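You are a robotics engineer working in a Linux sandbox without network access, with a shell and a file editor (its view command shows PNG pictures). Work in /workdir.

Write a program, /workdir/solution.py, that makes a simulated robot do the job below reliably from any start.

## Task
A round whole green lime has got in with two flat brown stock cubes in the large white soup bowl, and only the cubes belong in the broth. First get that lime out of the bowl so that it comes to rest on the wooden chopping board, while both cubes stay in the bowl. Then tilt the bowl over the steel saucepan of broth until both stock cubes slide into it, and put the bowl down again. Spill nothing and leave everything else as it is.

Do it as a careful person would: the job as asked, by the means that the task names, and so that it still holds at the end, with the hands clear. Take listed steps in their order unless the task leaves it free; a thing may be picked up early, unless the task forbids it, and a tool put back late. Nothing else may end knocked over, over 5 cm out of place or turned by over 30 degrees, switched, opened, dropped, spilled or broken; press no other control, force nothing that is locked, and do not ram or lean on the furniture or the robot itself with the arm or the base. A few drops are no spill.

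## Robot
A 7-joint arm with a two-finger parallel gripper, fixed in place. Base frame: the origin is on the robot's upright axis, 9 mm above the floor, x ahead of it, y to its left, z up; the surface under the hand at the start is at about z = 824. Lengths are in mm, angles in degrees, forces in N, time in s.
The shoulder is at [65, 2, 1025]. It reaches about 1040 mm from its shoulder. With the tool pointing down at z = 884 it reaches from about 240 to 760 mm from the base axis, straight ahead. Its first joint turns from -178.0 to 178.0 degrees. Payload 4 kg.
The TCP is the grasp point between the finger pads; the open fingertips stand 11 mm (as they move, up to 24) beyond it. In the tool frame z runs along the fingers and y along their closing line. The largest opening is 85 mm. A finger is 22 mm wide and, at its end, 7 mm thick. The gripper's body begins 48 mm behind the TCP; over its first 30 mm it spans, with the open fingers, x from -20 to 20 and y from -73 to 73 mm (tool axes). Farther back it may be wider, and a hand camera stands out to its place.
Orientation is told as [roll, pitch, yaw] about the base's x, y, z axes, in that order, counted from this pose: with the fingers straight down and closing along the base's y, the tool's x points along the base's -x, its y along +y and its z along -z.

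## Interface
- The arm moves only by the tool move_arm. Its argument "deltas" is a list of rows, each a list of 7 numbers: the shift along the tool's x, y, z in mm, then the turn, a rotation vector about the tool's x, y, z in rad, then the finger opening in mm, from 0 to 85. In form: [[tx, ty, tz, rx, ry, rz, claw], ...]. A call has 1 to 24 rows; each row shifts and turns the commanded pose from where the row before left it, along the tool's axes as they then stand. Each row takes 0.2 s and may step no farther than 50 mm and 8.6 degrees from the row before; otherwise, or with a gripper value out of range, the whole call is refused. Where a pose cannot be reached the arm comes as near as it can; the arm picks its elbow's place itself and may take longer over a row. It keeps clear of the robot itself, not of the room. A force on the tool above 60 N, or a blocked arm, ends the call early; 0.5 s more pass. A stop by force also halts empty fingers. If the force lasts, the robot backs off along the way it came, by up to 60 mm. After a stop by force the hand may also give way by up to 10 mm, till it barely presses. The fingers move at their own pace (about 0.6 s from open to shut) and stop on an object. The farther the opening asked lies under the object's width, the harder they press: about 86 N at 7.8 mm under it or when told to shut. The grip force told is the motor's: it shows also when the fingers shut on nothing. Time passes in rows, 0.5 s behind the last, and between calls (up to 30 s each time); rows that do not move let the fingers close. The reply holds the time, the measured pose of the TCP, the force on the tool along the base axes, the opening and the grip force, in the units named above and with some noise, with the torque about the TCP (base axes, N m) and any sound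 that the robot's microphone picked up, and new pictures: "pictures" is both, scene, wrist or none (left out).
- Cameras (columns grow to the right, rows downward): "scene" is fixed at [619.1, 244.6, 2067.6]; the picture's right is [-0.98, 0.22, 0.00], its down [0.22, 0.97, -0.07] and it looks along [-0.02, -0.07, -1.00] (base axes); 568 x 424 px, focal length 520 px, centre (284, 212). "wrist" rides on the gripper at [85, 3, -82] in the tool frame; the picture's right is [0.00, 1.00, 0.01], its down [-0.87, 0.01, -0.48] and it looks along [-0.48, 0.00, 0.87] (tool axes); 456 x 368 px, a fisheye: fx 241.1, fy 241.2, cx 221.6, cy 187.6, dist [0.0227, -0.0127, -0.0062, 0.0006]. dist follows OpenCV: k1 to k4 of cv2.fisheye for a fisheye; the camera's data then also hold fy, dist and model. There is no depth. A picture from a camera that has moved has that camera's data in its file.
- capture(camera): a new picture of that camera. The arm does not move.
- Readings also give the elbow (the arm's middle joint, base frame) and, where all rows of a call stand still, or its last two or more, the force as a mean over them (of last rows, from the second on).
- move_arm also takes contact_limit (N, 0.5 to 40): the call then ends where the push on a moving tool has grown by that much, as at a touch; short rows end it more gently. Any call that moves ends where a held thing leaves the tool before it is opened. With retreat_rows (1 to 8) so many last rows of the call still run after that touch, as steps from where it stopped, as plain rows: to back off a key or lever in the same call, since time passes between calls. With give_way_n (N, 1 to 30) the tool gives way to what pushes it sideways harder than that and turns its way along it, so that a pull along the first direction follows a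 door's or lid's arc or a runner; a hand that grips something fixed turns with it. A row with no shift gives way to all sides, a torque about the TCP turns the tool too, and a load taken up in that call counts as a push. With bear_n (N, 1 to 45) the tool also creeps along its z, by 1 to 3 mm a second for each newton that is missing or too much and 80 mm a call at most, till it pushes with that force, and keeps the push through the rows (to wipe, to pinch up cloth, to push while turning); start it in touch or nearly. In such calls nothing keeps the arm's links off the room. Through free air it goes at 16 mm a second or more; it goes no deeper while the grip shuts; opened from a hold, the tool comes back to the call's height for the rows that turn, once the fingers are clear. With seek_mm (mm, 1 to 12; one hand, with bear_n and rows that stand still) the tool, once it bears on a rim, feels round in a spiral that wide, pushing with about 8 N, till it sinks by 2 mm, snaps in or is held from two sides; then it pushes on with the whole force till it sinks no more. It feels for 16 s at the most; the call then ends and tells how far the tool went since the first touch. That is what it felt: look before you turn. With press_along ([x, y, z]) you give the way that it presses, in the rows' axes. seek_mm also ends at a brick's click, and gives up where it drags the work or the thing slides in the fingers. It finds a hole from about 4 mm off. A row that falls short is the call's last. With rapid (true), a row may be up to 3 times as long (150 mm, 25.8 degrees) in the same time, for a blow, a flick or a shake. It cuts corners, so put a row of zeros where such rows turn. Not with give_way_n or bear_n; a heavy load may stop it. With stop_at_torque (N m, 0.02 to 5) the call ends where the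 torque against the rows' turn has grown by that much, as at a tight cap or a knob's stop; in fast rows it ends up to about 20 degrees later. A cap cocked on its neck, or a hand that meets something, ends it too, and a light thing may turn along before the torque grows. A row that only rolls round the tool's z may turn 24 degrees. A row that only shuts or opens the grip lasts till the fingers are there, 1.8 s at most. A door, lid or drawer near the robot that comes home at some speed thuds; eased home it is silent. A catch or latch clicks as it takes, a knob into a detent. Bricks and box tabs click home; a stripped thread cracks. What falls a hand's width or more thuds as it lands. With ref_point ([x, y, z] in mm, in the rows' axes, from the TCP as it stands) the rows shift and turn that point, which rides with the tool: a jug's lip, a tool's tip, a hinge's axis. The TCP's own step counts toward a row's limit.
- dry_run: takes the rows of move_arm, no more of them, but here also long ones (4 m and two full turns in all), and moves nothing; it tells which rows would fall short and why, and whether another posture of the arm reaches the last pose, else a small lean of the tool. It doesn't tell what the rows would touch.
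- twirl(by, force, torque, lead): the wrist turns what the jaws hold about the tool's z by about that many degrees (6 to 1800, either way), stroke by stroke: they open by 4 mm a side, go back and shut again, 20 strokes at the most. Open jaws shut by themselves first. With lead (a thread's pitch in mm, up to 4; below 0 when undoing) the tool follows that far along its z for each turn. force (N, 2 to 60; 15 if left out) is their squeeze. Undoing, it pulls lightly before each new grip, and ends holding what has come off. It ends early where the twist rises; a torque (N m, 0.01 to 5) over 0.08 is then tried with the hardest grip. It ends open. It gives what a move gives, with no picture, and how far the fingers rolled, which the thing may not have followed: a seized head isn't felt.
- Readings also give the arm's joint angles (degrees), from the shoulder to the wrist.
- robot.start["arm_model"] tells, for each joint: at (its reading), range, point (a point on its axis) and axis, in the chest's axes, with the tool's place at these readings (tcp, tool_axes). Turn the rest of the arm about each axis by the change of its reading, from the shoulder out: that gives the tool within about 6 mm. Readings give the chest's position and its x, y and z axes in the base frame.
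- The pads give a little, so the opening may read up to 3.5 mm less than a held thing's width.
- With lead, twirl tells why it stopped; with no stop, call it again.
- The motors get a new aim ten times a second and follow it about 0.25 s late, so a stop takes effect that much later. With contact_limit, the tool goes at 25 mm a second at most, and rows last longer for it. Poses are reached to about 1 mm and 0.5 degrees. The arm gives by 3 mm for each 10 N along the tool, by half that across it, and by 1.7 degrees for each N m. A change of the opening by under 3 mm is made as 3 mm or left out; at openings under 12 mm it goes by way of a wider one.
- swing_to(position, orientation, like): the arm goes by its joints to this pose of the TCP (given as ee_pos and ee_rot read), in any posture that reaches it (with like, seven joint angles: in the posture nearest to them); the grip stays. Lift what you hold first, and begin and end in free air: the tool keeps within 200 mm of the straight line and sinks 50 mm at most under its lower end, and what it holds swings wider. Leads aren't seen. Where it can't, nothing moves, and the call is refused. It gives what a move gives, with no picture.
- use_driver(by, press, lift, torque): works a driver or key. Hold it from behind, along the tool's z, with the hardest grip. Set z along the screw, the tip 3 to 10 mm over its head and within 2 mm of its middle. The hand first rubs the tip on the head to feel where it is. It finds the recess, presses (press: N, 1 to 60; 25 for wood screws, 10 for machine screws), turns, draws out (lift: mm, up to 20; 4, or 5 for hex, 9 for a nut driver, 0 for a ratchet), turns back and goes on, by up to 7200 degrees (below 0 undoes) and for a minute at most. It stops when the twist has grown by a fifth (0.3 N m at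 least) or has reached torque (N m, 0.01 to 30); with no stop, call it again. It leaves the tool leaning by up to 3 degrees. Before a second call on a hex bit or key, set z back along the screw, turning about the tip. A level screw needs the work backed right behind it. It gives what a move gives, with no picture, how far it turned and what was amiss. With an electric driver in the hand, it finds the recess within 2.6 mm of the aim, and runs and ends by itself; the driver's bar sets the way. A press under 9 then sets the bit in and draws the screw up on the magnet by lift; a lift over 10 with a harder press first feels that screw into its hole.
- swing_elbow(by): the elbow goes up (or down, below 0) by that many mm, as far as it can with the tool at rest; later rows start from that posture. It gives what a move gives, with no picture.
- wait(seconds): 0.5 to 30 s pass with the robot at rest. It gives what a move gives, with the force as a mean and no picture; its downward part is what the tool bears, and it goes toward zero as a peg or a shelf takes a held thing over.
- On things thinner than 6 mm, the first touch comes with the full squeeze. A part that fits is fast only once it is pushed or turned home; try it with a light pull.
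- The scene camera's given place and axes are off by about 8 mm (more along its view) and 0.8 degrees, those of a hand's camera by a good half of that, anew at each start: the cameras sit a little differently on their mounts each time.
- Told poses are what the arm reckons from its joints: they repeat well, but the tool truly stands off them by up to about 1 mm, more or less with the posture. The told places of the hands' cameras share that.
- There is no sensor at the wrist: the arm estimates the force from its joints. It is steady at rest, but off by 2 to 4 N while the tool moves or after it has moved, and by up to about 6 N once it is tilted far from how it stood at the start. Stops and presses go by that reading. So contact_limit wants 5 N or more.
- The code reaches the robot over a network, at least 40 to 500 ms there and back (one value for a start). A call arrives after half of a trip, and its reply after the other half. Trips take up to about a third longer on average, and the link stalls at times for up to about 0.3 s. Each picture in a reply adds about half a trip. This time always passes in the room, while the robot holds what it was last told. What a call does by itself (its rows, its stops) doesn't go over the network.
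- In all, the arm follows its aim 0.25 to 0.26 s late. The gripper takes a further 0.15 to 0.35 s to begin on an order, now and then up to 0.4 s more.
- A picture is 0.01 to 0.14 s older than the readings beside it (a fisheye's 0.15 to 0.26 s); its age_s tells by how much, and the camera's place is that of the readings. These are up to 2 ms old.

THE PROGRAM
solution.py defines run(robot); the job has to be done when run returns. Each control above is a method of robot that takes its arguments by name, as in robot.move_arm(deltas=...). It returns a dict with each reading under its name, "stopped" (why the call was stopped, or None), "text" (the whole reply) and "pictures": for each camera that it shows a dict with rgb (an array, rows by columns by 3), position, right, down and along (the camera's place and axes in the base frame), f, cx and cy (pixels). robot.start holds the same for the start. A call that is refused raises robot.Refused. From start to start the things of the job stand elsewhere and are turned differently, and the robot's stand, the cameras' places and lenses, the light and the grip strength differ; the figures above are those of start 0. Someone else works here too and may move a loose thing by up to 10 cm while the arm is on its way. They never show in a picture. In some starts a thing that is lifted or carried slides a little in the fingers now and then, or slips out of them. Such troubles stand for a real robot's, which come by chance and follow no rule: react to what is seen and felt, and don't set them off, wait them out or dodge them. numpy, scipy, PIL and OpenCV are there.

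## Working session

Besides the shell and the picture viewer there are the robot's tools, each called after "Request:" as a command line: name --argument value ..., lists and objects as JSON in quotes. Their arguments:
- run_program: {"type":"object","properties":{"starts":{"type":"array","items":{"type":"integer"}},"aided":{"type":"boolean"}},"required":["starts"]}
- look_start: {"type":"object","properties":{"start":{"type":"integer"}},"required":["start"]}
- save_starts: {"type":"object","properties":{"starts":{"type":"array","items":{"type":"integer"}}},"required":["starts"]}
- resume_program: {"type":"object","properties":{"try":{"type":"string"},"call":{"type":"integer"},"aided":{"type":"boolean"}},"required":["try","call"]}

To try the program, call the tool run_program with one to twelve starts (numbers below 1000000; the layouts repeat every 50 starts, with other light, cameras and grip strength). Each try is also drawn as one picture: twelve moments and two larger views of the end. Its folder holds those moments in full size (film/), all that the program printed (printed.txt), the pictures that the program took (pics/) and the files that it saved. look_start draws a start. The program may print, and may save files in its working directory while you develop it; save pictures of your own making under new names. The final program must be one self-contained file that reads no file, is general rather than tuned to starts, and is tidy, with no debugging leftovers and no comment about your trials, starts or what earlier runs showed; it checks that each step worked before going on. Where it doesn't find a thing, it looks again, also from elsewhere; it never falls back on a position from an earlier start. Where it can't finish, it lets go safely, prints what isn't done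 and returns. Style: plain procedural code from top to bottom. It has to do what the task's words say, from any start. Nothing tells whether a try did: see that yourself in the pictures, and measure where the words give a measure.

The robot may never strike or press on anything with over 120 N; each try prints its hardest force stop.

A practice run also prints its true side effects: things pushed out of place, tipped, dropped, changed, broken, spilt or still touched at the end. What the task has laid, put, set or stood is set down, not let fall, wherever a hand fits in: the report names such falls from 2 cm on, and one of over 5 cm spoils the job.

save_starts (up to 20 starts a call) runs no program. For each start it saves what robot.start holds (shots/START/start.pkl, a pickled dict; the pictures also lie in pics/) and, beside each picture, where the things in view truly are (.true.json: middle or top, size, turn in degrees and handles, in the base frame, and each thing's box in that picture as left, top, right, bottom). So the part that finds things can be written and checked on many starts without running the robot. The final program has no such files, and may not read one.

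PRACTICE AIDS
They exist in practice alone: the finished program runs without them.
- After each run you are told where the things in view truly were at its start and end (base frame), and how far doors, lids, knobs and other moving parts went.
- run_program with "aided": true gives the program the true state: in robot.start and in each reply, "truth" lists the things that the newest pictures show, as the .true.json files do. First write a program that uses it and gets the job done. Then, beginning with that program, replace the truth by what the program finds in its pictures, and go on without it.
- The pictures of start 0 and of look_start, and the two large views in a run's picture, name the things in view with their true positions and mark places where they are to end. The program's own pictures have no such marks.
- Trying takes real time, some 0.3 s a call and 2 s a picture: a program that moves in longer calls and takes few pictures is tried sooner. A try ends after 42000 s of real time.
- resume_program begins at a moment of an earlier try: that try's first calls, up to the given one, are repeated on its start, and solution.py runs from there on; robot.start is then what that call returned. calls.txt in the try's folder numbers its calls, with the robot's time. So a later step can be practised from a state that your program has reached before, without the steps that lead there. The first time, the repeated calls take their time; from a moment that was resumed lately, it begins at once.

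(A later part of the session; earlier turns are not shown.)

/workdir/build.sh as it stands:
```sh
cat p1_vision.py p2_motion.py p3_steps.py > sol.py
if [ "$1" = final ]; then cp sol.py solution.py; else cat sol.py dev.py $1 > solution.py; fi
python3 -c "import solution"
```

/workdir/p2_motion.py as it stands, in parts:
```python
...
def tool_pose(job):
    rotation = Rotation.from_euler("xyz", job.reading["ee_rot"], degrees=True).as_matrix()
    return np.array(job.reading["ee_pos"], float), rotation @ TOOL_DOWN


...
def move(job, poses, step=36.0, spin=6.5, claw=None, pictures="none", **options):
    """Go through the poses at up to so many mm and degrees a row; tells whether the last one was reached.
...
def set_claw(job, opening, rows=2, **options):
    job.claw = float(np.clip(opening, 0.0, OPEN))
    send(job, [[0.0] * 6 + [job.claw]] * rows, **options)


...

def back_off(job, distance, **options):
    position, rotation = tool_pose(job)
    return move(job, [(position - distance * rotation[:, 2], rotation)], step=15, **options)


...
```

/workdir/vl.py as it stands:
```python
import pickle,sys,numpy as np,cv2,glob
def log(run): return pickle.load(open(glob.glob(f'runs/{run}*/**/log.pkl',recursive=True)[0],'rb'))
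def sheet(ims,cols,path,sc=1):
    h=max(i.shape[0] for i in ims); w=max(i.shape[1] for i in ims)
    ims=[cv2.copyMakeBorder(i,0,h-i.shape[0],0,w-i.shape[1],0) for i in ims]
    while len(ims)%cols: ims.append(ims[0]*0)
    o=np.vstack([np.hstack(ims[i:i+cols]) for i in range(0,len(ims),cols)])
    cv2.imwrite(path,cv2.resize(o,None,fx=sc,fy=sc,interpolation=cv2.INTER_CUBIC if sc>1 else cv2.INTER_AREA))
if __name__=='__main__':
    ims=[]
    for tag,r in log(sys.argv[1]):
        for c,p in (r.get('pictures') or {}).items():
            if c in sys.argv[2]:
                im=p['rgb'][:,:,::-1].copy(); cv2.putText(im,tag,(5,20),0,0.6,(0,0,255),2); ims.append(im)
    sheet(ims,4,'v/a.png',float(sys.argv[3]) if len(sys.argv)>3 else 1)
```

```bash
cd /workdir && cat tr.sh slips.sh dev.py; ls runs | tail -12; sh slips.sh 022_start5 | head -60
```

```text
# usage: tr.sh run from to
awk -v a=$2 -v b=$3 '/^[0-9]+ /{n=$1} n>=a&&n<=b' runs/$1/trace.txt | sed -E 's/ j\[[^]]*\]//; s/ \| epan[^|]*//; s/ \| (bowl|cube).*//; s/the force on the tool changed by as much as was asked.*/TOUCH/; s/; the commande.*//' | awk '/TRUE /{printf " T%s", substr($0,index($0,"TRUE")+4); next}{printf "\n%s",$0}' | tr -s ' '; echo
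for d in runs/$1*; do echo $d; grep -E 'TRUESLIP|fit_slip' $d/trace.txt | sed -E 's/^([0-9]+ [a-z_]{4})[a-z_]* t([0-9]+) .* (w[0-9.]+ g[0-9]+) .*TRUESLIP/\n\1 \3/; s/ +fit_slip ->//' | tr -d '\n' | sed -E 's/([0-9][0-9] (pick|carr|pour|put_|lowe))/\n\1/g'; echo; done


import pickle as _pk
np.set_printoptions(precision=1,suppress=True,linewidth=200,legacy='1.25')
_LOG=[]; _STACK=['']; _OUT=[]; _J={}
def _fmt(v):
    if isinstance(v,dict): return '<pic>' if 'rgb' in v else '{'+' '.join(k[:3]+'='+_fmt(x) for k,x in v.items())+'}'
    if isinstance(v,(tuple,list)): return '('+' '.join(map(_fmt,v))+')'
    if isinstance(v,np.ndarray): return str(v) if v.size<9 else '..'
    if isinstance(v,(float,np.floating)): return '%.2f'%v
    return str(v) if not isinstance(v,SimpleNamespace) else ''
def _wrap(n):
    f=globals()[n]
    def g(*a,**k):
        _STACK.append(n)
        try: r=f(*a,**k)
        finally: _STACK.pop()
        if n=='begin': _J['j']=r
        _OUT.append('      %s -> %s'%(n,_fmt(r))); return r
    globals()[n]=g
for _n in 'begin search_bowl measure_bowl fit_rim_and_mount locate_bowl spot_bowl spot_pan locate_pan fit_lime measure_lime search_lime grip_lime squeeze_lime holds_lime board_shift free_spot find_board carry_lime release_lime lower_to_touch lies_on_board count_cubes pick_bowl carry_to_pan pour put_bowl_down fit_slip shows_cubes choose_lip_side shows_spill'.split():
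    if _n in globals(): _wrap(_n)
class _Spy:
    def __init__(s,r): s.r=r; s.start=r.start; s.Refused=r.Refused; _LOG.append(('start',r.start))
    def __getattr__(s,n):
        def f(**k):
            r=getattr(s.r,n)(**k); i=len(_LOG); j=_J.get('j')
            r['_state']={a:_pk.loads(_pk.dumps(getattr(j,a))) for a in ('mount','gains','bowl','pan','slip','stand','board_z') if hasattr(j,a)}
            _LOG.append(('%d %s'%(i,_STACK[-1]),r))
            if 'ee_pos' in r:
                extra=[l[:110] for l in r['text'].split('\n') if l.split(':')[0] not in ('t','ee_pos','ee_rot','contact_force','ft_torque','width','grip_force','joint angles','elbow','chest position','chest axes') and 'joints allow' not in l and 'mean' not in l]
                _OUT.append('%d %s t%.0f %s F%s w%.1f g%.0f j%s %s %s'%(i,_STACK[-1],r['t'],np.array(r['ee_pos']),np.round(r['contact_force']).astype(int),r['width'],r['grip_force'],np.round(r['joint angles']).astype(int),'P' if r.get('pictures') else '',extra or ''))
            if r.get('truth') and j is not None and j.holding=='bowl' and 'ee_pos' in r:
                Rt=Rotation.from_euler('xyz',r['ee_rot'],degrees=True).as_matrix()@TOOL_DOWN; c,A=bowl_in_tool(j.bowl[3],np.zeros(5))
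                for t in r['truth']:
                    if t['name']=='soup bowl': _OUT[-1]+=' TRUESLIP %s tilt %.0f/%.0f'%((np.array(t['centre'])-r['ee_pos'])@Rt-(c-A[:,2]*.455*j.bowl[3]),t['tilt'],np.degrees(np.arccos((Rt@A)[2,2])))
            if r.get('truth'):
                _OUT.append('         TRUE '+' | '.join('%s %s t%.0f'%(t['name'][-4:],np.round(t['centre']).astype(int),t.get('tilt',0)) for t in r['truth'] if t['name'] in ('lime','soup bowl','stock cube','saucepan') and 'centre' in t))
            return r
        return f
_run=run
def run(robot):
    try: _run(_Spy(robot))
    finally:
        _pk.dump(_LOG,open('log.pkl','wb')); open('trace.txt','w').write('\n'.join(_OUT)+'\n')
018_start5
019_start5
020_start11
021_start5
022_start10
022_start13
022_start17
022_start18
022_start19
022_start5
022_start55
022_start63
runs/022_start5

33 pick w11.9 g84 [ 0.1  0.4 -1. ] tilt 0/0 (0.60 [ 0.3 -0.2  0.9 -2.  -1.5])
34 carr w10.6 g85 [0.4 2.6 0.5] tilt 3/1 (0.63 [-3.1  3.1 -0.5 -0.1  4. ])
35 pour w9.6 g84 [-0.1  4.2  2.6] tilt 38/42 (0.72 [-4.4  0.1 -0.2  0.6  5.9])
36 pour w9.6 g85 [0.6 3.7 2.6] tilt 70/74 (0.76 [-4.8  0.3 -0.5 -1.4  4.3])
37 pour w9.6 g84 [-0.   4.1  2.5] tilt 86/90 (0.73 [-5.6  0.2  0.1  1.1  7.8])
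38 pour w9.6 g85 [0.3 3.9 2.6] tilt 103/107 (0.72 [-4.1  0.6 -0.5  0.2  4.7])
39 pour w9.6 g85 [-1.   4.5  9.9] tilt 6/0 (0.70 [-6.  -0.7 -0.  -0.9 11.7])
40 put_ w3.3 g80 [-0.7  2.2 14.7] tilt 8/1 (0.60 [-5.8 -1.3  0.8 -3.9 17.5])
41 put_ w3.3 g80 [-0.3  2.1 16. ] tilt 8/1 (0.60 [-5.2 -1.6  0.4 -3.5 18.3])
42 put_ w3.3 g80 [-0.2  2.6 16. ] tilt 7/2
43 lowe w3.3 g80 [-0.6  1.9 15.6] tilt 8/1
44 put_ w11.2 g0 [-1.1  4.2 17.1] tilt 5/1
45 put_ w30.4 g0 [-0.9  6.7 19.4] tilt 1/1
runs/022_start55

31 pick w12.0 g69 [-0.5  0.4 -1.5] tilt 0/0 (0.59 [ 0.3 -0.3  0.7 -1.1  0.3])
32 carr w12.0 g68 [ 0.6  0.3 -1.5] tilt 0/0 (0.65 [-0.1  1.3 -0.2 -1.3 -2.2])
33 pour w12.0 g69 [-1.  -0.2 -0.4] tilt 39/40 (0.73 [-1.3 -0.4 -0.1  0.5  2.1])
34 pour w12.0 g69 [-2.5 -0.3  0.5] tilt 71/71 (0.77 [-1.   0.3 -0.4 -1.  -0.6])
35 pour w12.0 g69 [-2.8 -0.2  0.7] tilt 86/87 (0.74 [-0.4 -0.7 -0.7 -0.  -0.8])
36 pour w12.0 g68 [-3.2 -0.3  0.5] tilt 103/103 (0.71 [ 0.1  1.   0.2 -1.1 -3. ])
37 pour w12.0 g68 [ 0.8 -0.4 -1.6] tilt 1/1 (0.68 [ 0.2  1.  -0.2 -1.7 -1.5])
38 put_ w12.0 g68 [-0.1  0.4 -1.4] tilt 1/1 (0.64 [ 0.8 -0.9 -0.  -0.9 -1.9])
39 put_ w12.0 g69 [-0.   0.9 -2.1] tilt 1/1 (0.65 [ 0.5  0.  -0.2 -1.3 -1.7])
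40 put_ w12.0 g68 [-0.4  1.  -2.1] tilt 1/0
41 lowe w12.0 g68 [-0.1  0.6 -1.9] tilt 1/0
42 put_ w20.8 g0 [-0.4  0.2 -1.7] tilt 0/0
43 put_ w29.6 g0 [-0.4  0.2 -1.7] tilt 0/0
```

```bash
cd /workdir && awk '/^[0-9]+ /{n=$1} n>=39' runs/022_start5/trace.txt | sed -E 's/ j\[[^]]*\]//; s/the force on the tool changed by as much as was asked.*/TOUCH/' | cut -c1-220
```

```text
39 pour t114 [ 500.1  372.9 1025.6] F[ 0  0 -2] w9.6 g85 P  TRUESLIP [-1.   4.5  9.9] tilt 6/0
         TRUE lime [729 -40 877] t0 | bowl [ 572  379 1003] t6 | epan [496 409 887] t0 | cube [613 316 849] t0 | cube [574 305 849] t180
      pour -> None
      fit_slip -> (0.70 [-6.  -0.7 -0.  -0.9 11.7])
40 put_bowl_down t119 [ 295.5  172.5 1020.1] F[ 0  0 -3] w3.3 g80 P  TRUESLIP [-0.7  2.2 14.7] tilt 8/1
         TRUE lime [729 -40 877] t0 | bowl [362 144 993] t8 | epan [496 409 887] t0 | cube [613 316 849] t0 | cube [574 305 849] t180
      fit_slip -> (0.60 [-5.8 -1.3  0.8 -3.9 17.5])
41 put_bowl_down t122 [295.6 170.7 942.2] F[1 0 0] w3.3 g80 P  TRUESLIP [-0.3  2.1 16. ] tilt 8/1
         TRUE lime [729 -40 877] t0 | bowl [363 143 914] t8 | epan [496 409 887] t0 | cube [613 316 849] t0 | cube [574 305 849] t180
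      fit_slip -> (0.60 [-5.2 -1.6  0.4 -3.5 18.3])
42 put_bowl_down t124 [294.  171.7 913.5] F[ 0 -2  0] w3.3 g80 P  TRUESLIP [-0.2  2.6 16. ] tilt 7/2
         TRUE lime [729 -40 877] t0 | bowl [362 145 885] t7 | epan [496 409 887] t0 | cube [613 316 849] t0 | cube [574 305 849] t180
43 lower_to_touch t128 [293.8 171.2 897.1] F[ 1 -1  0] w3.3 g80  ['stopped in row 11: TOUCH
         TRUE lime [729 -40 877] t0 | bowl [361 144 869] t8 | epan [496 409 887] t0 | cube [613 316 849] t0 | cube [574 305 849] t180
      lower_to_touch -> None
44 put_bowl_down t129 [294.8 171.5 897.3] F[1 1 2] w11.2 g0   TRUESLIP [-1.1  4.2 17.1] tilt 5/1
         TRUE lime [729 -40 877] t0 | bowl [364 143 868] t5 | epan [496 409 887] t0 | cube [613 316 849] t0 | cube [574 305 849] t180
45 put_bowl_down t131 [294.8 170.7 896.5] F[ 0 -2 -1] w30.4 g0   TRUESLIP [-0.9  6.7 19.4] tilt 1/1
         TRUE lime [729 -40 877] t0 | bowl [367 141 866] t1 | epan [496 409 887] t0 | cube [613 316 849] t0 | cube [574 305 849] t180
46 put_bowl_down t133 [265.1 180.6 964.5] F[-1 -1 -4] w30.7 g0  
         TRUE lime [729 -40 877] t0 | bowl [318 159 917] t19 | epan [496 409 887] t0 | cube [613 316 849] t0 | cube [574 305 849] t180
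      put_bowl_down -> None
47 locate_bowl t136 [384.  103.  991.1] F[1 0 1] w85.1 g0 P 
         TRUE lime [729 -40 877] t0 | bowl [248 201 865] t0 | epan [496 409 887] t0 | cube [613 316 849] t0 | cube [574 305 849] t180
      spot_bowl -> (0.48 [248.9 199.8 895.8  69.1])
48 locate_bowl t139 [286.2 172.2 989.4] F[ 2 -2  1] w85.1 g0 P 
         TRUE lime [729 -40 877] t0 | bowl [248 201 865] t0 | epan [496 409 887] t0 | cube [613 316 849] t0 | cube [574 305 849] t180
      spot_bowl -> (0.84 [248.9 200.7 895.8  69.1])
      locate_bowl -> <pic>
      count_cubes -> 0
49  t143 [ 602.5  352.7 1110.9] F[0 0 0] w85.1 g0 P 
         TRUE lime [729 -40 877] t0 | bowl [248 201 865] t0 | epan [496 409 887] t0 | cube [613 316 849] t0 | cube [574 305 849] t180
      shows_spill -> False
50 measure_lime t147 [673.6 -84.  987.5] F[ 2 -1  3] w85.1 g0 P 
         TRUE lime [729 -40 877] t0 | bowl [248 201 865] t0 | epan [496 409 887] t0 | cube [613 316 849] t0 | cube [574 305 849] t180
51 measure_lime t149 [ 755.   -89.7 1000.7] F[-1  0  0] w85.1 g0 P 
         TRUE lime [729 -40 877] t0 | bowl [248 201 865] t0 | epan [496 409 887] t0 | cube [613 316 849] t0 | cube [574 305 849] t180
      fit_lime -> {mid=[729.5 -41.8 871.6] rad=24.07 yaw=78.35 slo=-13.92 mis=0.52}
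      measure_lime -> {mid=[729.5 -41.8 871.6] rad=24.07 yaw=78.35 slo=-13.92 mis=0.52}
      lies_on_board -> True
52  t151 [ 722.4  -86.4 1136.9] F[ 0 -1  0] w85.1 g0  
         TRUE lime [729 -40 877] t0 | bowl [248 201 865] t0 | epan [496 409 887] t0 | cube [613 316 849] t0 | cube [574 305 849] t180
```

```bash
cd /workdir && cat show.py; ls runs/022_start5; python3 show.py 022_start5 1 3 40 41 42 47 48 49 2>&1 | tail -3
```

```text
import sys
from vl import *
# usage: show.py run scale cols idx[s]...
L=log(sys.argv[1]); ims=[]
for a in sys.argv[4:]:
    tag,r=L[int(a.rstrip('s'))]; im=r['pictures']['scene' if a.endswith('s') else 'wrist']['rgb'][:,:,::-1].copy()
    if a.endswith('s'): im=cv2.resize(im,(493,368),interpolation=cv2.INTER_AREA)
    cv2.putText(im,tag,(5,24),0,0.8,(0,0,255),2); ims.append(im)
sheet(ims,int(sys.argv[3]),'v/a.png',float(sys.argv[2]))
calls.txt
film
film.png
log.pkl
pics
printed.txt
solution.py
trace.txt
```

View /workdir/v/a.png

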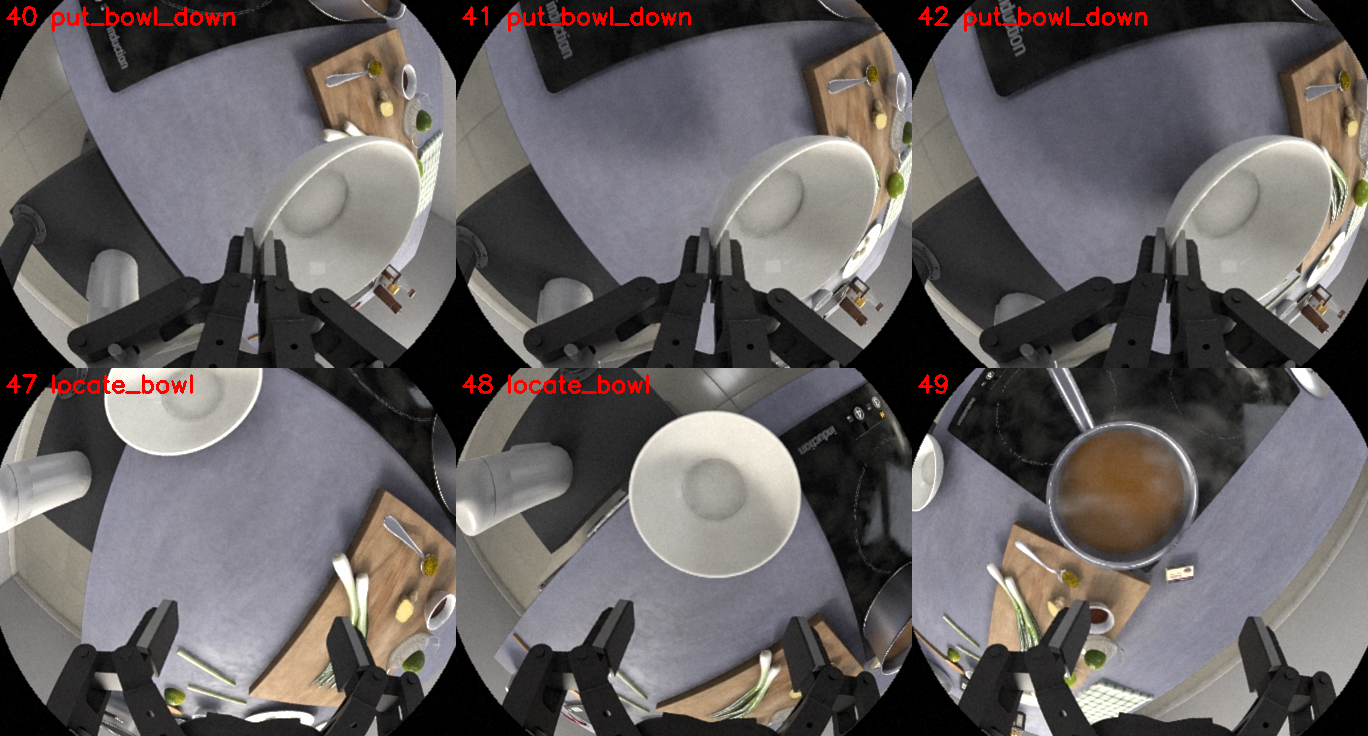

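View /workdir/runs/022_start5/film.png

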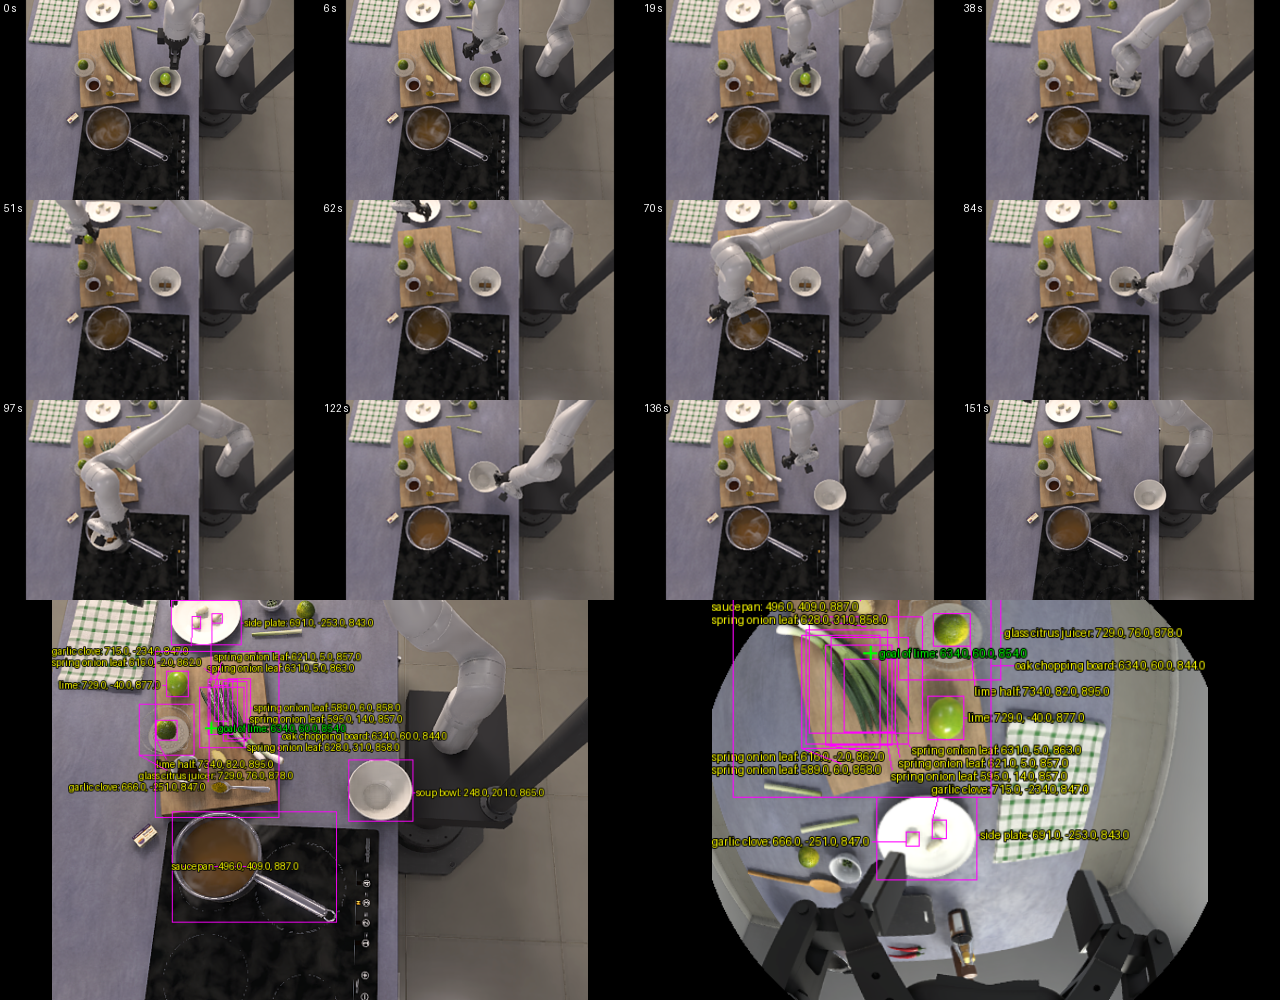

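```bash
cd /workdir && sed -n 38,50p runs/022_start5/calls.txt | cut -c1-150; cat exp5.py | head -40; cat vl.py
```

```text
38 108.4 s move_arm
39 114.2 s move_arm
40 119.1 s move_arm
41 121.9 s move_arm
42 124.4 s move_arm
43 127.7 s move_arm
44 129.3 s move_arm
45 131.1 s move_arm
46 133.1 s move_arm
47 136.5 s move_arm
48 138.6 s move_arm
49 142.8 s move_arm
50 146.8 s move_arm
import io,contextlib
def q(*a,**k):
    with contextlib.redirect_stdout(io.StringIO()): return upd(go(*a,**k))
def job(robot):
    r=note(robot.start,'start'); p,R=pose()
    for d in ([0,0,0],[0,0,30],[0,0,60],[0,0,120],[70,40,120],[140,80,130],[210,120,140],[275,165,150],[210,120,140]):
        r=q(robot,[(p+d,R)],0,step=8,pictures='wrist',still=1)
        print(r['t'],d,r['width'],r['grip_force'],TR['soup bowl']['tilt'],np.round(np.array(TR['soup bowl']['centre'])-r['ee_pos']),r['ft_torque'])
    for step in (25,35,49):
      for way in ([[0,0,120],[0,0,0]],[[0,0,120],[275,165,150]]):
        r=q(robot,[(p+d,R) for d in way],0,step=step,pictures='wrist',still=1)
        print(r['t'],step,r['width'],r['grip_force'],TR['soup bowl']['tilt'],np.round(np.array(TR['soup bowl']['centre'])-r['ee_pos']))
import pickle,sys,numpy as np,cv2,glob
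def log(run): return pickle.load(open(glob.glob(f'runs/{run}*/**/log.pkl',recursive=True)[0],'rb'))
def sheet(ims,cols,path,sc=1):
    h=max(i.shape[0] for i in ims); w=max(i.shape[1] for i in ims)
    ims=[cv2.copyMakeBorder(i,0,h-i.shape[0],0,w-i.shape[1],0) for i in ims]
    while len(ims)%cols: ims.append(ims[0]*0)
    o=np.vstack([np.hstack(ims[i:i+cols]) for i in range(0,len(ims),cols)])
    cv2.imwrite(path,cv2.resize(o,None,fx=sc,fy=sc,interpolation=cv2.INTER_CUBIC if sc>1 else cv2.INTER_AREA))
if __name__=='__main__':
    ims=[]
    for tag,r in log(sys.argv[1]):
        for c,p in (r.get('pictures') or {}).items():
            if c in sys.argv[2]:
                im=p['rgb'][:,:,::-1].copy(); cv2.putText(im,tag,(5,20),0,0.6,(0,0,255),2); ims.append(im)
    sheet(ims,4,'v/a.png',float(sys.argv[3]) if len(sys.argv)>3 else 1)
```

```bash
cd /workdir && cat > x3.py <<'EOF'

def _run(robot):
    job = SimpleNamespace(robot=robot, reading=robot.start, claw=30.0, holding=None, pictures={},
                          mount=np.zeros(6), gains={"scene": np.ones(3), "wrist": np.ones(3)})
    set_claw(job, 30, rows=2, pictures="wrist")
    for _ in range(5):
        back_off(job, 8, pictures="wrist")
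EOF
sh build.sh x3.py
```

```text
(no output)
```

Request:
resume_program --try "022_start5" --call 45 --aided true

```text
start 5: the program ran to its end; ended at 140 s after 6 calls; force stops 0; side effects: none; picture: runs/023_start5/film.png
truly, at the start (base frame, mm): lime middle [358.0, 124.0, 872.0], turned -86.0 degrees; chopping board top [634.0, 60.0, 854.0], turned -80.0 degrees; soup bowl middle [358.0, 145.0, 865.0], turned -89.0 degrees; saucepan middle [496.0, 409.0, 887.0], turned 155.0 degrees; stock cube middle [374.0, 145.0, 847.0], turned -89.0 degrees; stock cube middle [342.0, 145.0, 847.0], turned -89.0 degrees; spring onion middle [511.0, 109.0, 862.0], turned -80.0 degrees; spring onion middle [551.0, 98.0, 862.0], turned -80.0 degrees; teaspoon middle [556.0, 204.0, 861.0], turned 1.0 degrees; four zone key middle [266.0, 398.0, 838.0], slid to -0.0 (shut 0.0, open 1.0)
truly, at the end (base frame, mm): lime middle [729.0, -40.0, 877.0], turned -99.0 degrees; chopping board top [634.0, 60.0, 854.0], turned -80.0 degrees; soup bowl middle [351.0, 145.0, 865.0], turned -109.0 degrees; saucepan middle [496.0, 409.0, 887.0], turned 155.0 degrees; four zone key middle [266.0, 398.0, 838.0], slid to -0.0 (shut 0.0, open 1.0); spring onion middle [511.0, 109.0, 862.0], turned -80.0 degrees; three zone key middle [266.0, 440.0, 838.0], slid to -0.0 (shut 0.0, open 1.0); spring onion middle [551.0, 98.0, 862.0], turned -80.0 degrees; teaspoon middle [556.0, 204.0, 861.0], turned 1.0 degrees; two zone key middle [265.0, 481.0, 838.0], slid to -0.0 (shut 0.0, open 1.0); ginger piece middle [610.0, 142.0, 866.0], turned -80.0 degrees; one zone key middle [265.0, 523.0, 838.0], slid to -0.0 (shut 0.0, open 1.0); spring onion leaf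 middle [589.0, 6.0, 858.0], turned to 0.0 degrees (shut -70.0, open 70.0); spring onion leaf middle [595.0, 14.0, 857.0], turned to -0.0 degrees (shut -70.0, open 70.0); lemongrass stalk middle [451.0, -143.0, 838.0], turned -12.0 degrees; oak chopping board middle [634.0, 60.0, 844.0], turned -80.0 degrees
truly, parts that move: four zone key slides from 0 (shut) to 1 (open) mm: -0 at the start, -0 to -0 on the way, -0 at the end; spring onion leaf turns from -70 (shut) to 70 (open) degrees: 0 at the start, 0 to 0 on the way, 0 at the end; spring onion leaf turns from -70 (shut) to 70 (open) degrees: -0 at the start, -0 to -0 on the way, -0 at the end; spring onion leaf turns from -70 (shut) to 70 (open) degrees: -0 at the start, -0 to -0 on the way, 0 at the end; spring onion leaf turns from -70 (shut) to 70 (open) degrees: 0 at the start, 0 to 0 on the way, 0 at the end; spring onion leaf turns from -70 (shut) to 70 (open) degrees: -0 at the start, -0 to -0 on the way, 0 at the end; spring onion leaf turns from -70 (shut) to 70 (open) degrees: -0 at the start, -0 to -0 on the way, 0 at the end; top utensil unit drawer slides from 0 (shut) to 439 (open) mm: 0 at the start, 0 to 0 on the way, 0 at the end
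```

```bash
cd /workdir && cat runs/023_start5/trace.txt | sed -E 's/ j\[[^]]*\]//; s/lime[^|]*\| //; s/\| epan.*//' | cut -c1-220; python3 - <<'EOF'
from vl import *
L=log('023_start5'); ims=[]
for tag,r in L[1:]:
    im=r['pictures']['wrist']['rgb'][110:330,140:440,::-1].copy(); cv2.putText(im,tag,(5,24),0,0.8,(0,0,255),2); ims.append(im)
sheet(ims,3,'v/a.png',1.6)
EOF
```

```text
1  t132 [294.8 170.9 896.5] F[ 0 -2 -1] w30.4 g0 P 
         TRUE bowl [367 141 866] t1 
2  t134 [290.8 171.9 903.3] F[ 0 -1 -1] w30.4 g0 P 
         TRUE bowl [359 144 868] t5 
3  t135 [288.3 173.4 911.6] F[-1  0  1] w30.0 g0 P 
         TRUE bowl [350 146 866] t1 
4  t137 [285.6 173.7 918.8] F[1 1 0] w30.0 g0 P 
         TRUE bowl [351 145 865] t0 
5  t138 [281.9 175.2 925.8] F[1 1 2] w30.0 g0 P 
         TRUE bowl [351 145 865] t0 
6  t140 [279.1 176.3 933.4] F[ 0 -1  0] w30.0 g0 P 
         TRUE bowl [351 145 865] t0 
```

View /workdir/v/a.png

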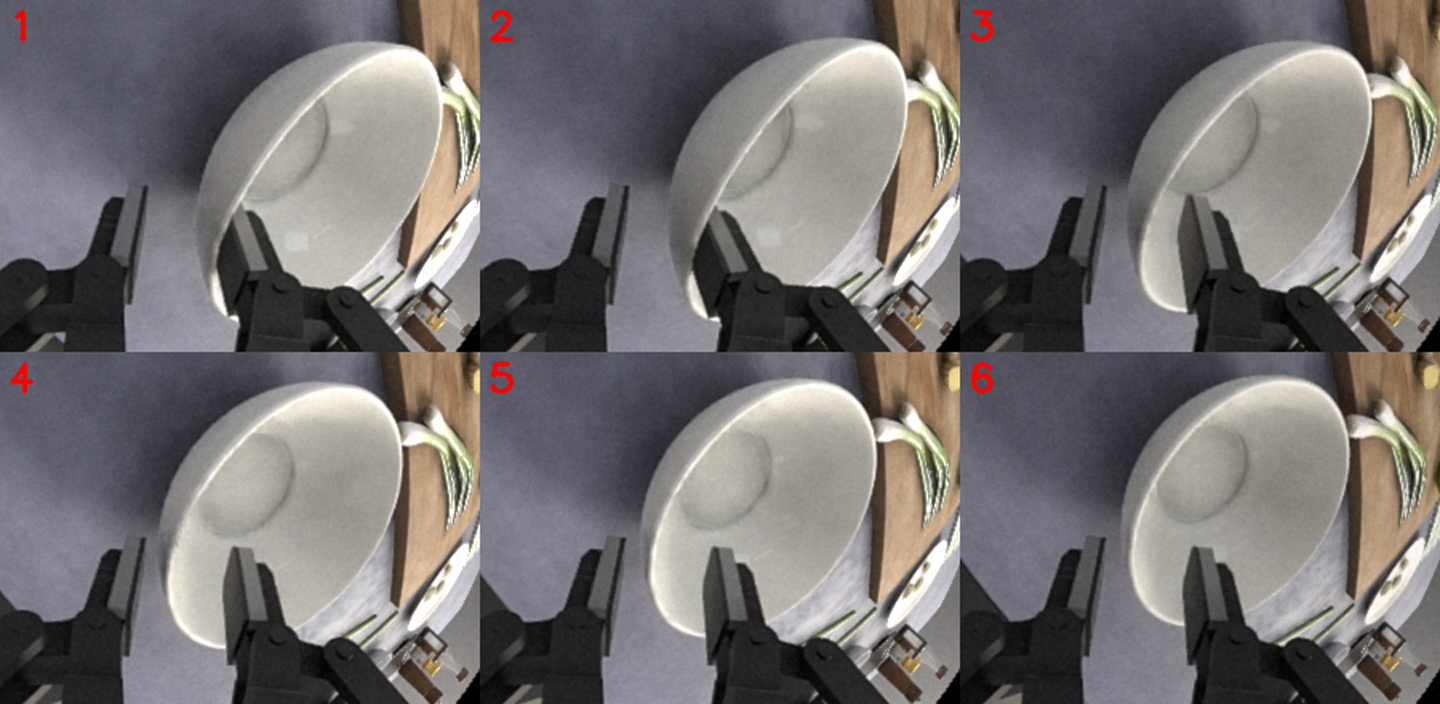

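```bash
cd /workdir && sh slips.sh 022_start17; awk '/^[0-9]+ /{n=$1} n>=36' runs/022_start17/trace.txt | sed -E 's/the force on the tool changed by as much as was asked.*/TOUCH/; s/lime[^|]*\| //; s/TRUESLIP.*//' | cut -c1-260 | head -50
```

```text
runs/022_start17

31 pick w11.6 g80 [ 2.  -0.1 -2.4] tilt 1/0 (0.59 [ 1.1  0.5 -0.3 -1.5 -6. ])
32 carr w10.0 g81 [0.1 2.9 0.3] tilt 6/1
33 carr w10.0 g81 [-0.1  3.7  0.6] tilt 7/1 (0.63 [-4.  -1.6  0.3  0.1  0.9])
34 pour w10.0 g81 [-0.2  2.6  1. ] tilt 39/44 (0.73 [-4.6 -1.2 -0.   2.1  4.2])
35 pour w10.0 g81 [0.  3.  1.3] tilt 70/75 (0.74 [-5.7 -1.7  0.9  1.7  6.3])
36 pour w9.7 g80 [-1.   3.8  6.9] tilt 85/91 (0.72 [-4.1 -1.6 -0.2 -0.6  4.7])
37 pour w9.7 g81 [-3.5  8.7 -0.3] tilt 89/107 (0.72 [-13.3  -4.8   0.4  -0.9   5.3])
38 pour w9.2 g81 [-3.1  9.4 -2.2] tilt 107/127 (0.71 [-15.6  -6.2   0.7   0.3   6.3])
39 pour w9.2 g81 [-2.6  7.7  2.1] tilt 44/60
40 pour w9.2 g80 [-2.5  4.9  9.7] tilt 8/6 (0.71 [-7.9 -6.6  0.7  0.9 14.2])
41 put_ w3.2 g77 [-4.6  0.8 16.4] tilt 7/6 (0.60 [-2.3 -8.6  3.9  4.3 20.4])
42 put_ w3.2 g76 [-3.4  1.  16.9] tilt 7/6 (0.63 [ -6.3 -14.3   4.7   3.8  21.5])
43 put_ w3.2 g77 [-3.9  1.1 16.6] tilt 8/11
44 lowe w3.2 g77 [-4.2  1.2 16.1] tilt 8/11
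45 lowe w3.2 g76 [-4.4  0.7 16.8] tilt 8/11
46 lowe w3.2 g76 [-4.3  0.7 15.9] tilt 8/11
47 put_ w11.1 g2 [-5.3 -1.  19.9] tilt 0/10
48 put_ w30.0 g0 [-5.5 -0.8 19.8] tilt 0/10
36 pour t89 [ 544.6  464.3 1089.1] F[-2  0 -6] w9.7 g80 j[ -9  53 -57  78 -35  44  39] P  
         TRUE bowl [ 572  498 1027] t85 | epan [606 523 894] t0 | cube [613 384 860] t90 | cube [650 408 856] t180
      fit_slip -> (0.72 [-4.1 -1.6 -0.2 -0.6  4.7])
37 pour t92 [ 556.8  432.3 1086.7] F[ 0  0 -6] w9.7 g81 j[-19  66 -68  86 -43  37  53] P  
         TRUE bowl [ 582  471 1027] t89 | epan [606 523 894] t0 | cube [613 384 860] t90 | cube [650 408 856] t180
      fit_slip -> (0.72 [-13.3  -4.8   0.4  -0.9   5.3])
38 pour t95 [ 565.6  399.6 1081. ] F[-2  0 -6] w9.2 g81 j[-22  86 -76  86 -47  43  68] P  
         TRUE bowl [ 588  456 1037] t107 | epan [606 523 894] t0 | cube [613 384 860] t90 | cube [650 408 856] t180
      fit_slip -> (0.71 [-15.6  -6.2   0.7   0.3   6.3])
39 pour t99 [ 517.4  494.1 1074.7] F[ 0  0 -1] w9.2 g81 j[ 16  38 -32  68 -17  53  20]   
         TRUE bowl [ 563  493 1014] t44 | epan [606 523 894] t0 | cube [613 384 860] t90 | cube [650 408 856] t180
40 pour t103 [ 507.9  425.7 1037.5] F[ 0  0 -2] w9.2 g80 j[ 35  29 -21  77  26  55  38] P  
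         TRUE bowl [ 581  442 1014] t8 | epan [606 523 894] t0 | cube [613 384 860] t90 | cube [650 408 856] t180
      pour -> None
      fit_slip -> (0.71 [-7.9 -6.6  0.7  0.9 14.2])
41 put_bowl_down t108 [ 307.   162.4 1032.3] F[ 0  1 -2] w3.2 g77 j[ 34 -11 -17 124  22  54   9] P  
         TRUE bowl [ 378  140 1002] t7 | epan [606 523 894] t0 | cube [613 384 860] t90 | cube [650 408 856] t180
      fit_slip -> (0.60 [-2.3 -8.6  3.9  4.3 20.4])
42 put_bowl_down t111 [300.5 161.8 947.3] F[ 0  0 -4] w3.2 g76 j[ 32  -4 -21 138  33  36  -4] P  
         TRUE bowl [373 145 916] t7 | epan [606 523 894] t0 | cube [613 384 860] t90 | cube [650 408 856] t180
      fit_slip -> (0.63 [ -6.3 -14.3   4.7   3.8  21.5])
43 put_bowl_down t113 [300.1 160.  919.5] F[-1  1 -2] w3.2 g77 j[  2  -3 -46 145  41  20  -7] P  
         TRUE bowl [374 149 889] t8 | epan [606 523 894] t0 | cube [613 384 860] t90 | cube [650 408 856] t180
44 lower_to_touch t115 [300.4 160.3 914.2] F[ 0  1 -2] w3.2 g77 j[-32  -5 -75 145  34  16   2]  ['out of reach, approached as far as the arm can: row 4 (row 4: joint 4 at its end (1 is at the shoulder); short'] 
         TRUE bowl [374 149 884] t8 | epan [606 523 894] t0 | cube [613 384 860] t90 | cube [650 408 856] t180
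45 lower_to_touch t116 [300.7 160.5 911.4] F[ 0  1 -2] w3.2 g76 j[-37  -2 -83 145  46  18 -11]  ['out of reach, approached as far as the arm can: row 3 (row 3: joint 4 at its end (1 is at the shoulder); short'] 
         TRUE bowl [374 149 880] t8 | epan [606 523 894] t0 | cube [613 384 860] t90 | cube [650 408 856] t180
46 lower_to_touch t118 [301.1 161.6 907.5] F[-1  0 -2] w3.2 g76 j[-50  -5 -92 145  35  14   2]  ['out of reach, approached as far as the arm can: row 3 (row 3: joint 4 at its end (1 is at the shoulder); short'] 
         TRUE bowl [374 150 877] t8 | epan [606 523 894] t0 | cube [613 384 860] t90 | cube [650 408 856] t180
      lower_to_touch -> None
47 put_bowl_down t120 [302.3 162.9 907.6] F[0 2 3] w11.1 g2 j[-52  -6 -93 145  29  14   9]   
         TRUE bowl [375 151 872] t0 | epan [606 523 894] t0 | cube [613 384 860] t90 | cube [650 408 856] t180
48 put_bowl_down t122 [301.2 162.2 907.4] F[-1  2  2] w30.0 g0 j[-52  -6 -92 145  29  14   8]   
         TRUE bowl [374 150 872] t0 | epan [606 523 894] t0 | cube [613 384 860] t90 | cube [650 408 856] t180
49 put_bowl_down t124 [268.6 155.5 974.7] F[0 2 0] w30.0 g0 j[  7 -20 -35 139   3  35  33]  
         TRUE bowl [374 150 872] t0 | epan [606 523 894] t0 | cube [613 384 860] t90 | cube [650 408 856] t180
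      put_bowl_down -> None
50 locate_bowl t126 [393.8  97.4 996.9] F[-2  2  1] w85.3 g0 j[ 12   9  -4 107   0  65  98] P 
         TRUE bowl [374 150 872] t0 | epan [606 523 894] t0 | cube [613 384 860] t90 | cube [650 408 856] t180
      spot_bowl -> (0.80 [374.6 149.9 902.1  71.5])
      locate_bowl -> <pic>
      count_cubes -> 0
51  t130 [ 578.2  406.9 1119.3] F[-1  1  1] w85.3 g0 j[ 33  36 -12  46   8  78  90] P 
         TRUE bowl [374 150 872] t0 | epan [606 523 894] t0 | cube [613 384 860] t90 | cube [650 408 856] t180
      shows_spill -> False
52 measure_lime t134 [ 646.8 -127.9  993.3] F[-2  2  0] w85.3 g0 j[-11  43   3  52  -2  84  96] P 
         TRUE bowl [374 150 872] t0 | epan [606 523 894] t0 | cube [613 384 860] t90 | cube [650 408 856] t180
53 measure_lime t136 [ 735.7 -141.1 1002.2] F[1 1 0] w85.3 g0 j[-12  50   2  37  -3  83  95] P 
         TRUE bowl [374 150 872] t0 | epan [606 523 894] t0 | cube [613 384 860] t90 | cube [650 408 856] t180
      fit_lime -> {mid=[708.2 -93.7 883.1] rad=20.54 yaw=80.16 slo=-3.87 mis=0.46}
```

```bash
cd /workdir && for s in 5 10 13 17 18 19 55 63; do echo == $s; grep -E -A1 'carry_lime t|lower_to_touch t|release_lime t' runs/022_start$s/trace.txt | head -9 | grep -v '^--' | sed -E 's/ j\[[^]]*\].*//; s/ \| .*//' | tr -s ' ' | paste - - ; grep -E 'free_spot|measure_lime ->' runs/022_start$s/trace.txt | tail -4 | grep -v -n xxx | tail -3; done
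```

```text
== 5
16 carry_lime t44 [521.8 45. 933.3] F[1 0 0] w45.2 g9	 TRUE lime [522 45 925] t33
17 carry_lime t48 [725.6 -57.9 905.3] F[0 0 0] w45.2 g9	 TRUE lime [726 -57 896] t39
18 lower_to_touch t51 [725.9 -58.8 890.2] F[-2 -1 3] w45.2 g10	 TRUE lime [726 -58 881] t39
19 lower_to_touch t53 [726.1 -58.7 890.1] F[-1 -3 2] w45.2 g9	 TRUE lime [726 -58 881] t38
2:      free_spot -> ([725.7 -59.  853.7] 60.03)
3:      measure_lime -> {mid=[728.9 -41.2 873.8] rad=23.78 yaw=78.07 slo=-15.00 mis=0.62}
4:      measure_lime -> {mid=[729.5 -41.8 871.6] rad=24.07 yaw=78.35 slo=-13.92 mis=0.52}
== 10
17 carry_lime t48 [ -62.2 -559.9 908.3] F[2 2 0] w46.8 g5	 TRUE lime [ -59 -560 898] t24
18 lower_to_touch t51 [ -61.8 -559.5 886.7] F[1 2 4] w46.8 g6	 TRUE lime [ -57 -560 881] t13
19 release_lime t53 [ -62.3 -558. 884.7] F[-1 1 1] w52.5 g0	 TRUE lime [ -51 -562 880] t0
20 release_lime t54 [ -62.2 -558.1 884.7] F[-1 2 1] w62.4 g0	
2:      free_spot -> ([ -62.1 -559.2  856.4] 50.00)
3:      measure_lime -> {mid=[ -53.3 -562.2  878.8] rad=24.02 yaw=-4.83 slo=-13.13 mis=0.51}
4:      measure_lime -> {mid=[ -53.8 -561.6  876.6] rad=24.33 yaw=175.41 slo=12.83 mis=0.47}
== 13
17 carry_lime t49 [516.9 53.5 928.7] F[ 2 0 -2] w43.5 g6	 TRUE lime [517 53 921] t10
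18 carry_lime t53 [707. -50.4 900.3] F[ 2 0 -2] w43.5 g7	 TRUE lime [707 -51 892] t10
19 lower_to_touch t56 [707.5 -50. 877.7] F[ 1 -1 1] w43.5 g7	 TRUE lime [707 -51 870] t9
20 release_lime t58 [707.5 -50. 877.7] F[ 1 -1 -2] w48.9 g0	
2:      free_spot -> ([707.2 -50.3 846.5] 60.00)
3:      measure_lime -> {mid=[706.7 -48.7 871.5] rad=22.32 yaw=89.58 slo=-12.55 mis=0.51}
4:      measure_lime -> {mid=[706.4 -48.9 868. ] rad=22.61 yaw=89.66 slo=-15.50 mis=0.51}
== 17
16 carry_lime t36 [523.9 26.7 937.4] F[0 3 0] w40.5 g8	 TRUE lime [524 25 926] t36
17 carry_lime t40 [709.5 -94. 908.7] F[-1 1 -1] w40.5 g8	 TRUE lime [709 -96 898] t35
18 lower_to_touch t43 [710.1 -94.6 889.2] F[-2 1 0] w39.2 g3	 TRUE lime [711 -95 883] t28
19 release_lime t45 [709.4 -94.8 889.1] F[0 1 0] w44.8 g0	
2:      free_spot -> ([709.2 -95.  858.5] 60.00)
3:      measure_lime -> {mid=[707.9 -94.3 879.6] rad=20.83 yaw=79.52 slo=-3.80 mis=0.53}
4:      measure_lime -> {mid=[708.2 -93.7 883.1] rad=20.54 yaw=80.16 slo=-3.87 mis=0.46}
== 18
17 carry_lime t43 [ 545.7 -164.3 942.3] F[ 0 -1 1] w47.3 g6	 TRUE lime [ 546 -162 937] t0
18 lower_to_touch t45 [ 546.2 -163.3 921.3] F[-1 -1 4] w47.3 g7	 TRUE lime [ 546 -161 917] t0
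19 release_lime t47 [ 546.2 -163.3 921.2] F[-1 -1 0] w52.3 g0	 TRUE lime [ 546 -161 917] t0
20 release_lime t49 [ 546.2 -163.3 921.2] F[-1 0 0] w62.4 g0	
2:      free_spot -> ([ 546.2 -163.5  893. ] 48.70)
3:      measure_lime -> {mid=[ 547.4 -163.   914.9] rad=23.81 yaw=73.81 slo=-13.83 mis=0.61}
4:      measure_lime -> {mid=[ 547.2 -162.6  915. ] rad=23.72 yaw=73.58 slo=-12.50 mis=0.50}
== 19
17 carry_lime t48 [ 88.9 -489.3 937.7] F[ 2 -2 0] w42.9 g6	 TRUE lime [ 86 -488 926] t18
18 carry_lime t52 [ -21.1 -683.6 907.5] F[ 2 1 -1] w42.9 g6	 TRUE lime [ -21 -682 896] t27
19 lower_to_touch t54 [ -21.7 -682.5 885.4] F[ 0 -1 2] w42.9 g7	 TRUE lime [ -22 -681 874] t27
20 release_lime t56 [ -22. -682.4 883. ] F[ 0 0 -1] w48.0 g0	
2:      free_spot -> ([ -21.8 -682.9  851.1] 54.15)
3:      measure_lime -> {mid=[ -20.6 -680.1  867.8] rad=22.01 yaw=-2.07 slo=-1.94 mis=0.61}
4:      measure_lime -> {mid=[ -20.  -680.4  871.6] rad=21.72 yaw=177.59 slo=2.07 mis=0.72}
== 55
16 carry_lime t53 [523. 44.9 935.7] F[2 0 0] w46.8 g5	 TRUE lime [523 49 925] t34
17 carry_lime t57 [727.9 -61.4 908.2] F[ 0 0 -1] w46.8 g5	 TRUE lime [728 -56 898] t40
18 lower_to_touch t60 [727.5 -60.1 891.6] F[0 0 0] w46.8 g5	 TRUE lime [727 -54 881] t37
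19 release_lime t62 [726.9 -61.1 891.5] F[ 1 -1 0] w52.5 g0	
2:      free_spot -> ([727.2 -61.4 854. ] 59.06)
3:      measure_lime -> {mid=[728.1 -42.2 873.6] rad=23.34 yaw=84.71 slo=-13.91 mis=0.77}
4:      measure_lime -> {mid=[728.4 -41.2 873.7] rad=23.57 yaw=85.18 slo=-12.38 mis=0.75}
== 63
16 carry_lime t40 [517.8 58.1 927.6] F[-2 0 0] w43.5 g4	 TRUE lime [517 56 919] t12
17 carry_lime t44 [708.1 -49.8 899.6] F[-2 0 -1] w43.5 g4	 TRUE lime [707 -51 890] t18
18 lower_to_touch t46 [708.4 -47.6 879.3] F[-3 0 4] w43.5 g5	 TRUE lime [708 -49 870] t14
19 release_lime t49 [708.4 -47.6 879.3] F[-2 -1 0] w48.9 g0	
2:      free_spot -> ([708.1 -48.9 846.7] 60.03)
3:      measure_lime -> {mid=[707.7 -42.9 868.2] rad=22.06 yaw=87.46 slo=-12.11 mis=0.47}
4:      measure_lime -> {mid=[707.7 -42.9 867.7] rad=22.12 yaw=86.98 slo=-10.95 mis=0.42}
```

```bash
cd /workdir && cat > x3.py <<'EOF'

def _run(robot):
    job = SimpleNamespace(robot=robot, reading=robot.start, claw=30.0, holding=None, pictures={},
                          mount=np.zeros(6), gains={"scene": np.ones(3), "wrist": np.ones(3)})
    back_off(job, 22, step=1, pictures="wrist")
    back_off(job, 22, step=1, pictures="wrist")
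    back_off(job, 30, step=15, pictures="wrist")
EOF
python3 - <<'EOF'
import re
s=open('p2_motion.py').read()
s=s.replace('''def back_off(job, distance, **options):
    position, rotation = tool_pose(job)
    return move(job, [(position - distance * rotation[:, 2], rotation)], step=15, **options)''','''def back_off(job, distance, step=15, **options):
    position, rotation = tool_pose(job)
    return move(job, [(position - distance * rotation[:, 2], rotation)], step=step, **options)''')
open('p2_motion.py','w').write(s)
EOF
sh build.sh x3.py
```

```text
(no output)
```

Request:
resume_program --try "022_start5" --call 45 --aided true

```text
start 5: the program ran to its end; ended at 145 s after 3 calls; force stops 0; side effects: none; picture: runs/024_start5/film.png
truly, at the start (base frame, mm): lime middle [358.0, 124.0, 872.0], turned -86.0 degrees; chopping board top [634.0, 60.0, 854.0], turned -80.0 degrees; soup bowl middle [358.0, 145.0, 865.0], turned -89.0 degrees; saucepan middle [496.0, 409.0, 887.0], turned 155.0 degrees; stock cube middle [374.0, 145.0, 847.0], turned -89.0 degrees; stock cube middle [342.0, 145.0, 847.0], turned -89.0 degrees; spring onion middle [511.0, 109.0, 862.0], turned -80.0 degrees; spring onion middle [551.0, 98.0, 862.0], turned -80.0 degrees; teaspoon middle [556.0, 204.0, 861.0], turned 1.0 degrees; four zone key middle [266.0, 398.0, 838.0], slid to -0.0 (shut 0.0, open 1.0)
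truly, at the end (base frame, mm): lime middle [729.0, -40.0, 877.0], turned -99.0 degrees; chopping board top [634.0, 60.0, 854.0], turned -80.0 degrees; soup bowl middle [348.0, 145.0, 865.0], turned -105.0 degrees; saucepan middle [496.0, 409.0, 887.0], turned 155.0 degrees; four zone key middle [266.0, 398.0, 838.0], slid to -0.0 (shut 0.0, open 1.0); spring onion middle [511.0, 109.0, 862.0], turned -80.0 degrees; three zone key middle [266.0, 440.0, 838.0], slid to -0.0 (shut 0.0, open 1.0); spring onion middle [551.0, 98.0, 862.0], turned -80.0 degrees; teaspoon middle [556.0, 204.0, 861.0], turned 1.0 degrees; two zone key middle [265.0, 481.0, 838.0], slid to -0.0 (shut 0.0, open 1.0); one zone key middle [265.0, 523.0, 838.0], slid to -0.0 (shut 0.0, open 1.0); ginger piece middle [610.0, 142.0, 866.0], turned -80.0 degrees; spring onion leaf middle [589.0, 6.0, 858.0], turned to 0.0 degrees (shut -70.0, open 70.0); spring onion leaf middle [595.0, 14.0, 857.0], turned to -0.0 degrees (shut -70.0, open 70.0); lemongrass stalk middle [451.0, -143.0, 838.0], turned -12.0 degrees; spring onion leaf middle [628.0, 31.0, 858.0], turned to 0.0 degrees (shut -70.0, open 70.0)
truly, parts that move: four zone key slides from 0 (shut) to 1 (open) mm: -0 at the start, -0 to -0 on the way, -0 at the end; top utensil unit drawer slides from 0 (shut) to 439 (open) mm: 0 at the start, 0 to 0 on the way, 0 at the end; three zone key slides from 0 (shut) to 1 (open) mm: -0 at the start, -0 to -0 on the way, -0 at the end; two zone key slides from 0 (shut) to 1 (open) mm: -0 at the start, -0 to -0 on the way, -0 at the end; spring onion leaf turns from -70 (shut) to 70 (open) degrees: 0 at the start, 0 to 0 on the way, 0 at the end; spring onion leaf turns from -70 (shut) to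 70 (open) degrees: -0 at the start, -0 to -0 on the way, -0 at the end; one zone key slides from 0 (shut) to 1 (open) mm: -0 at the start, -0 to -0 on the way, -0 at the end; spring onion leaf turns from -70 (shut) to 70 (open) degrees: 0 at the start, 0 to 0 on the way, 0 at the end
```

```bash
cd /workdir && cat runs/024_start5/trace.txt | sed -E 's/ j\[[^]]*\]//; s/lime[^|]*\| //; s/\| epan.*//' | cut -c1-220
```

```text
1  t137 [285.7 174.  917.5] F[ 1 -1  0] w30.0 g0 P 
         TRUE bowl [348 145 865] t0 
2  t143 [277.  177.3 938.8] F[0 0 1] w30.0 g0 P 
         TRUE bowl [348 145 865] t0 
3  t144 [264.6 181.  966. ] F[2 1 0] w30.0 g0 P 
         TRUE bowl [348 145 865] t0 
```

```bash
cd /workdir && cat > x3.py <<'EOF'

def _run(robot):
    job = SimpleNamespace(robot=robot, reading=robot.start, claw=30.0, holding=None, pictures={},
                          mount=np.zeros(6), gains={"scene": np.ones(3), "wrist": np.ones(3)})
    down=tool_pose(job)
    back_off(job, 30, step=15, pictures="wrist")
    move(job,[down],step=5,contact_limit=7,pictures="wrist")
    back_off(job, 30, step=1, pictures="wrist")
EOF
sh build.sh x3.py
```

```text
(no output)
```

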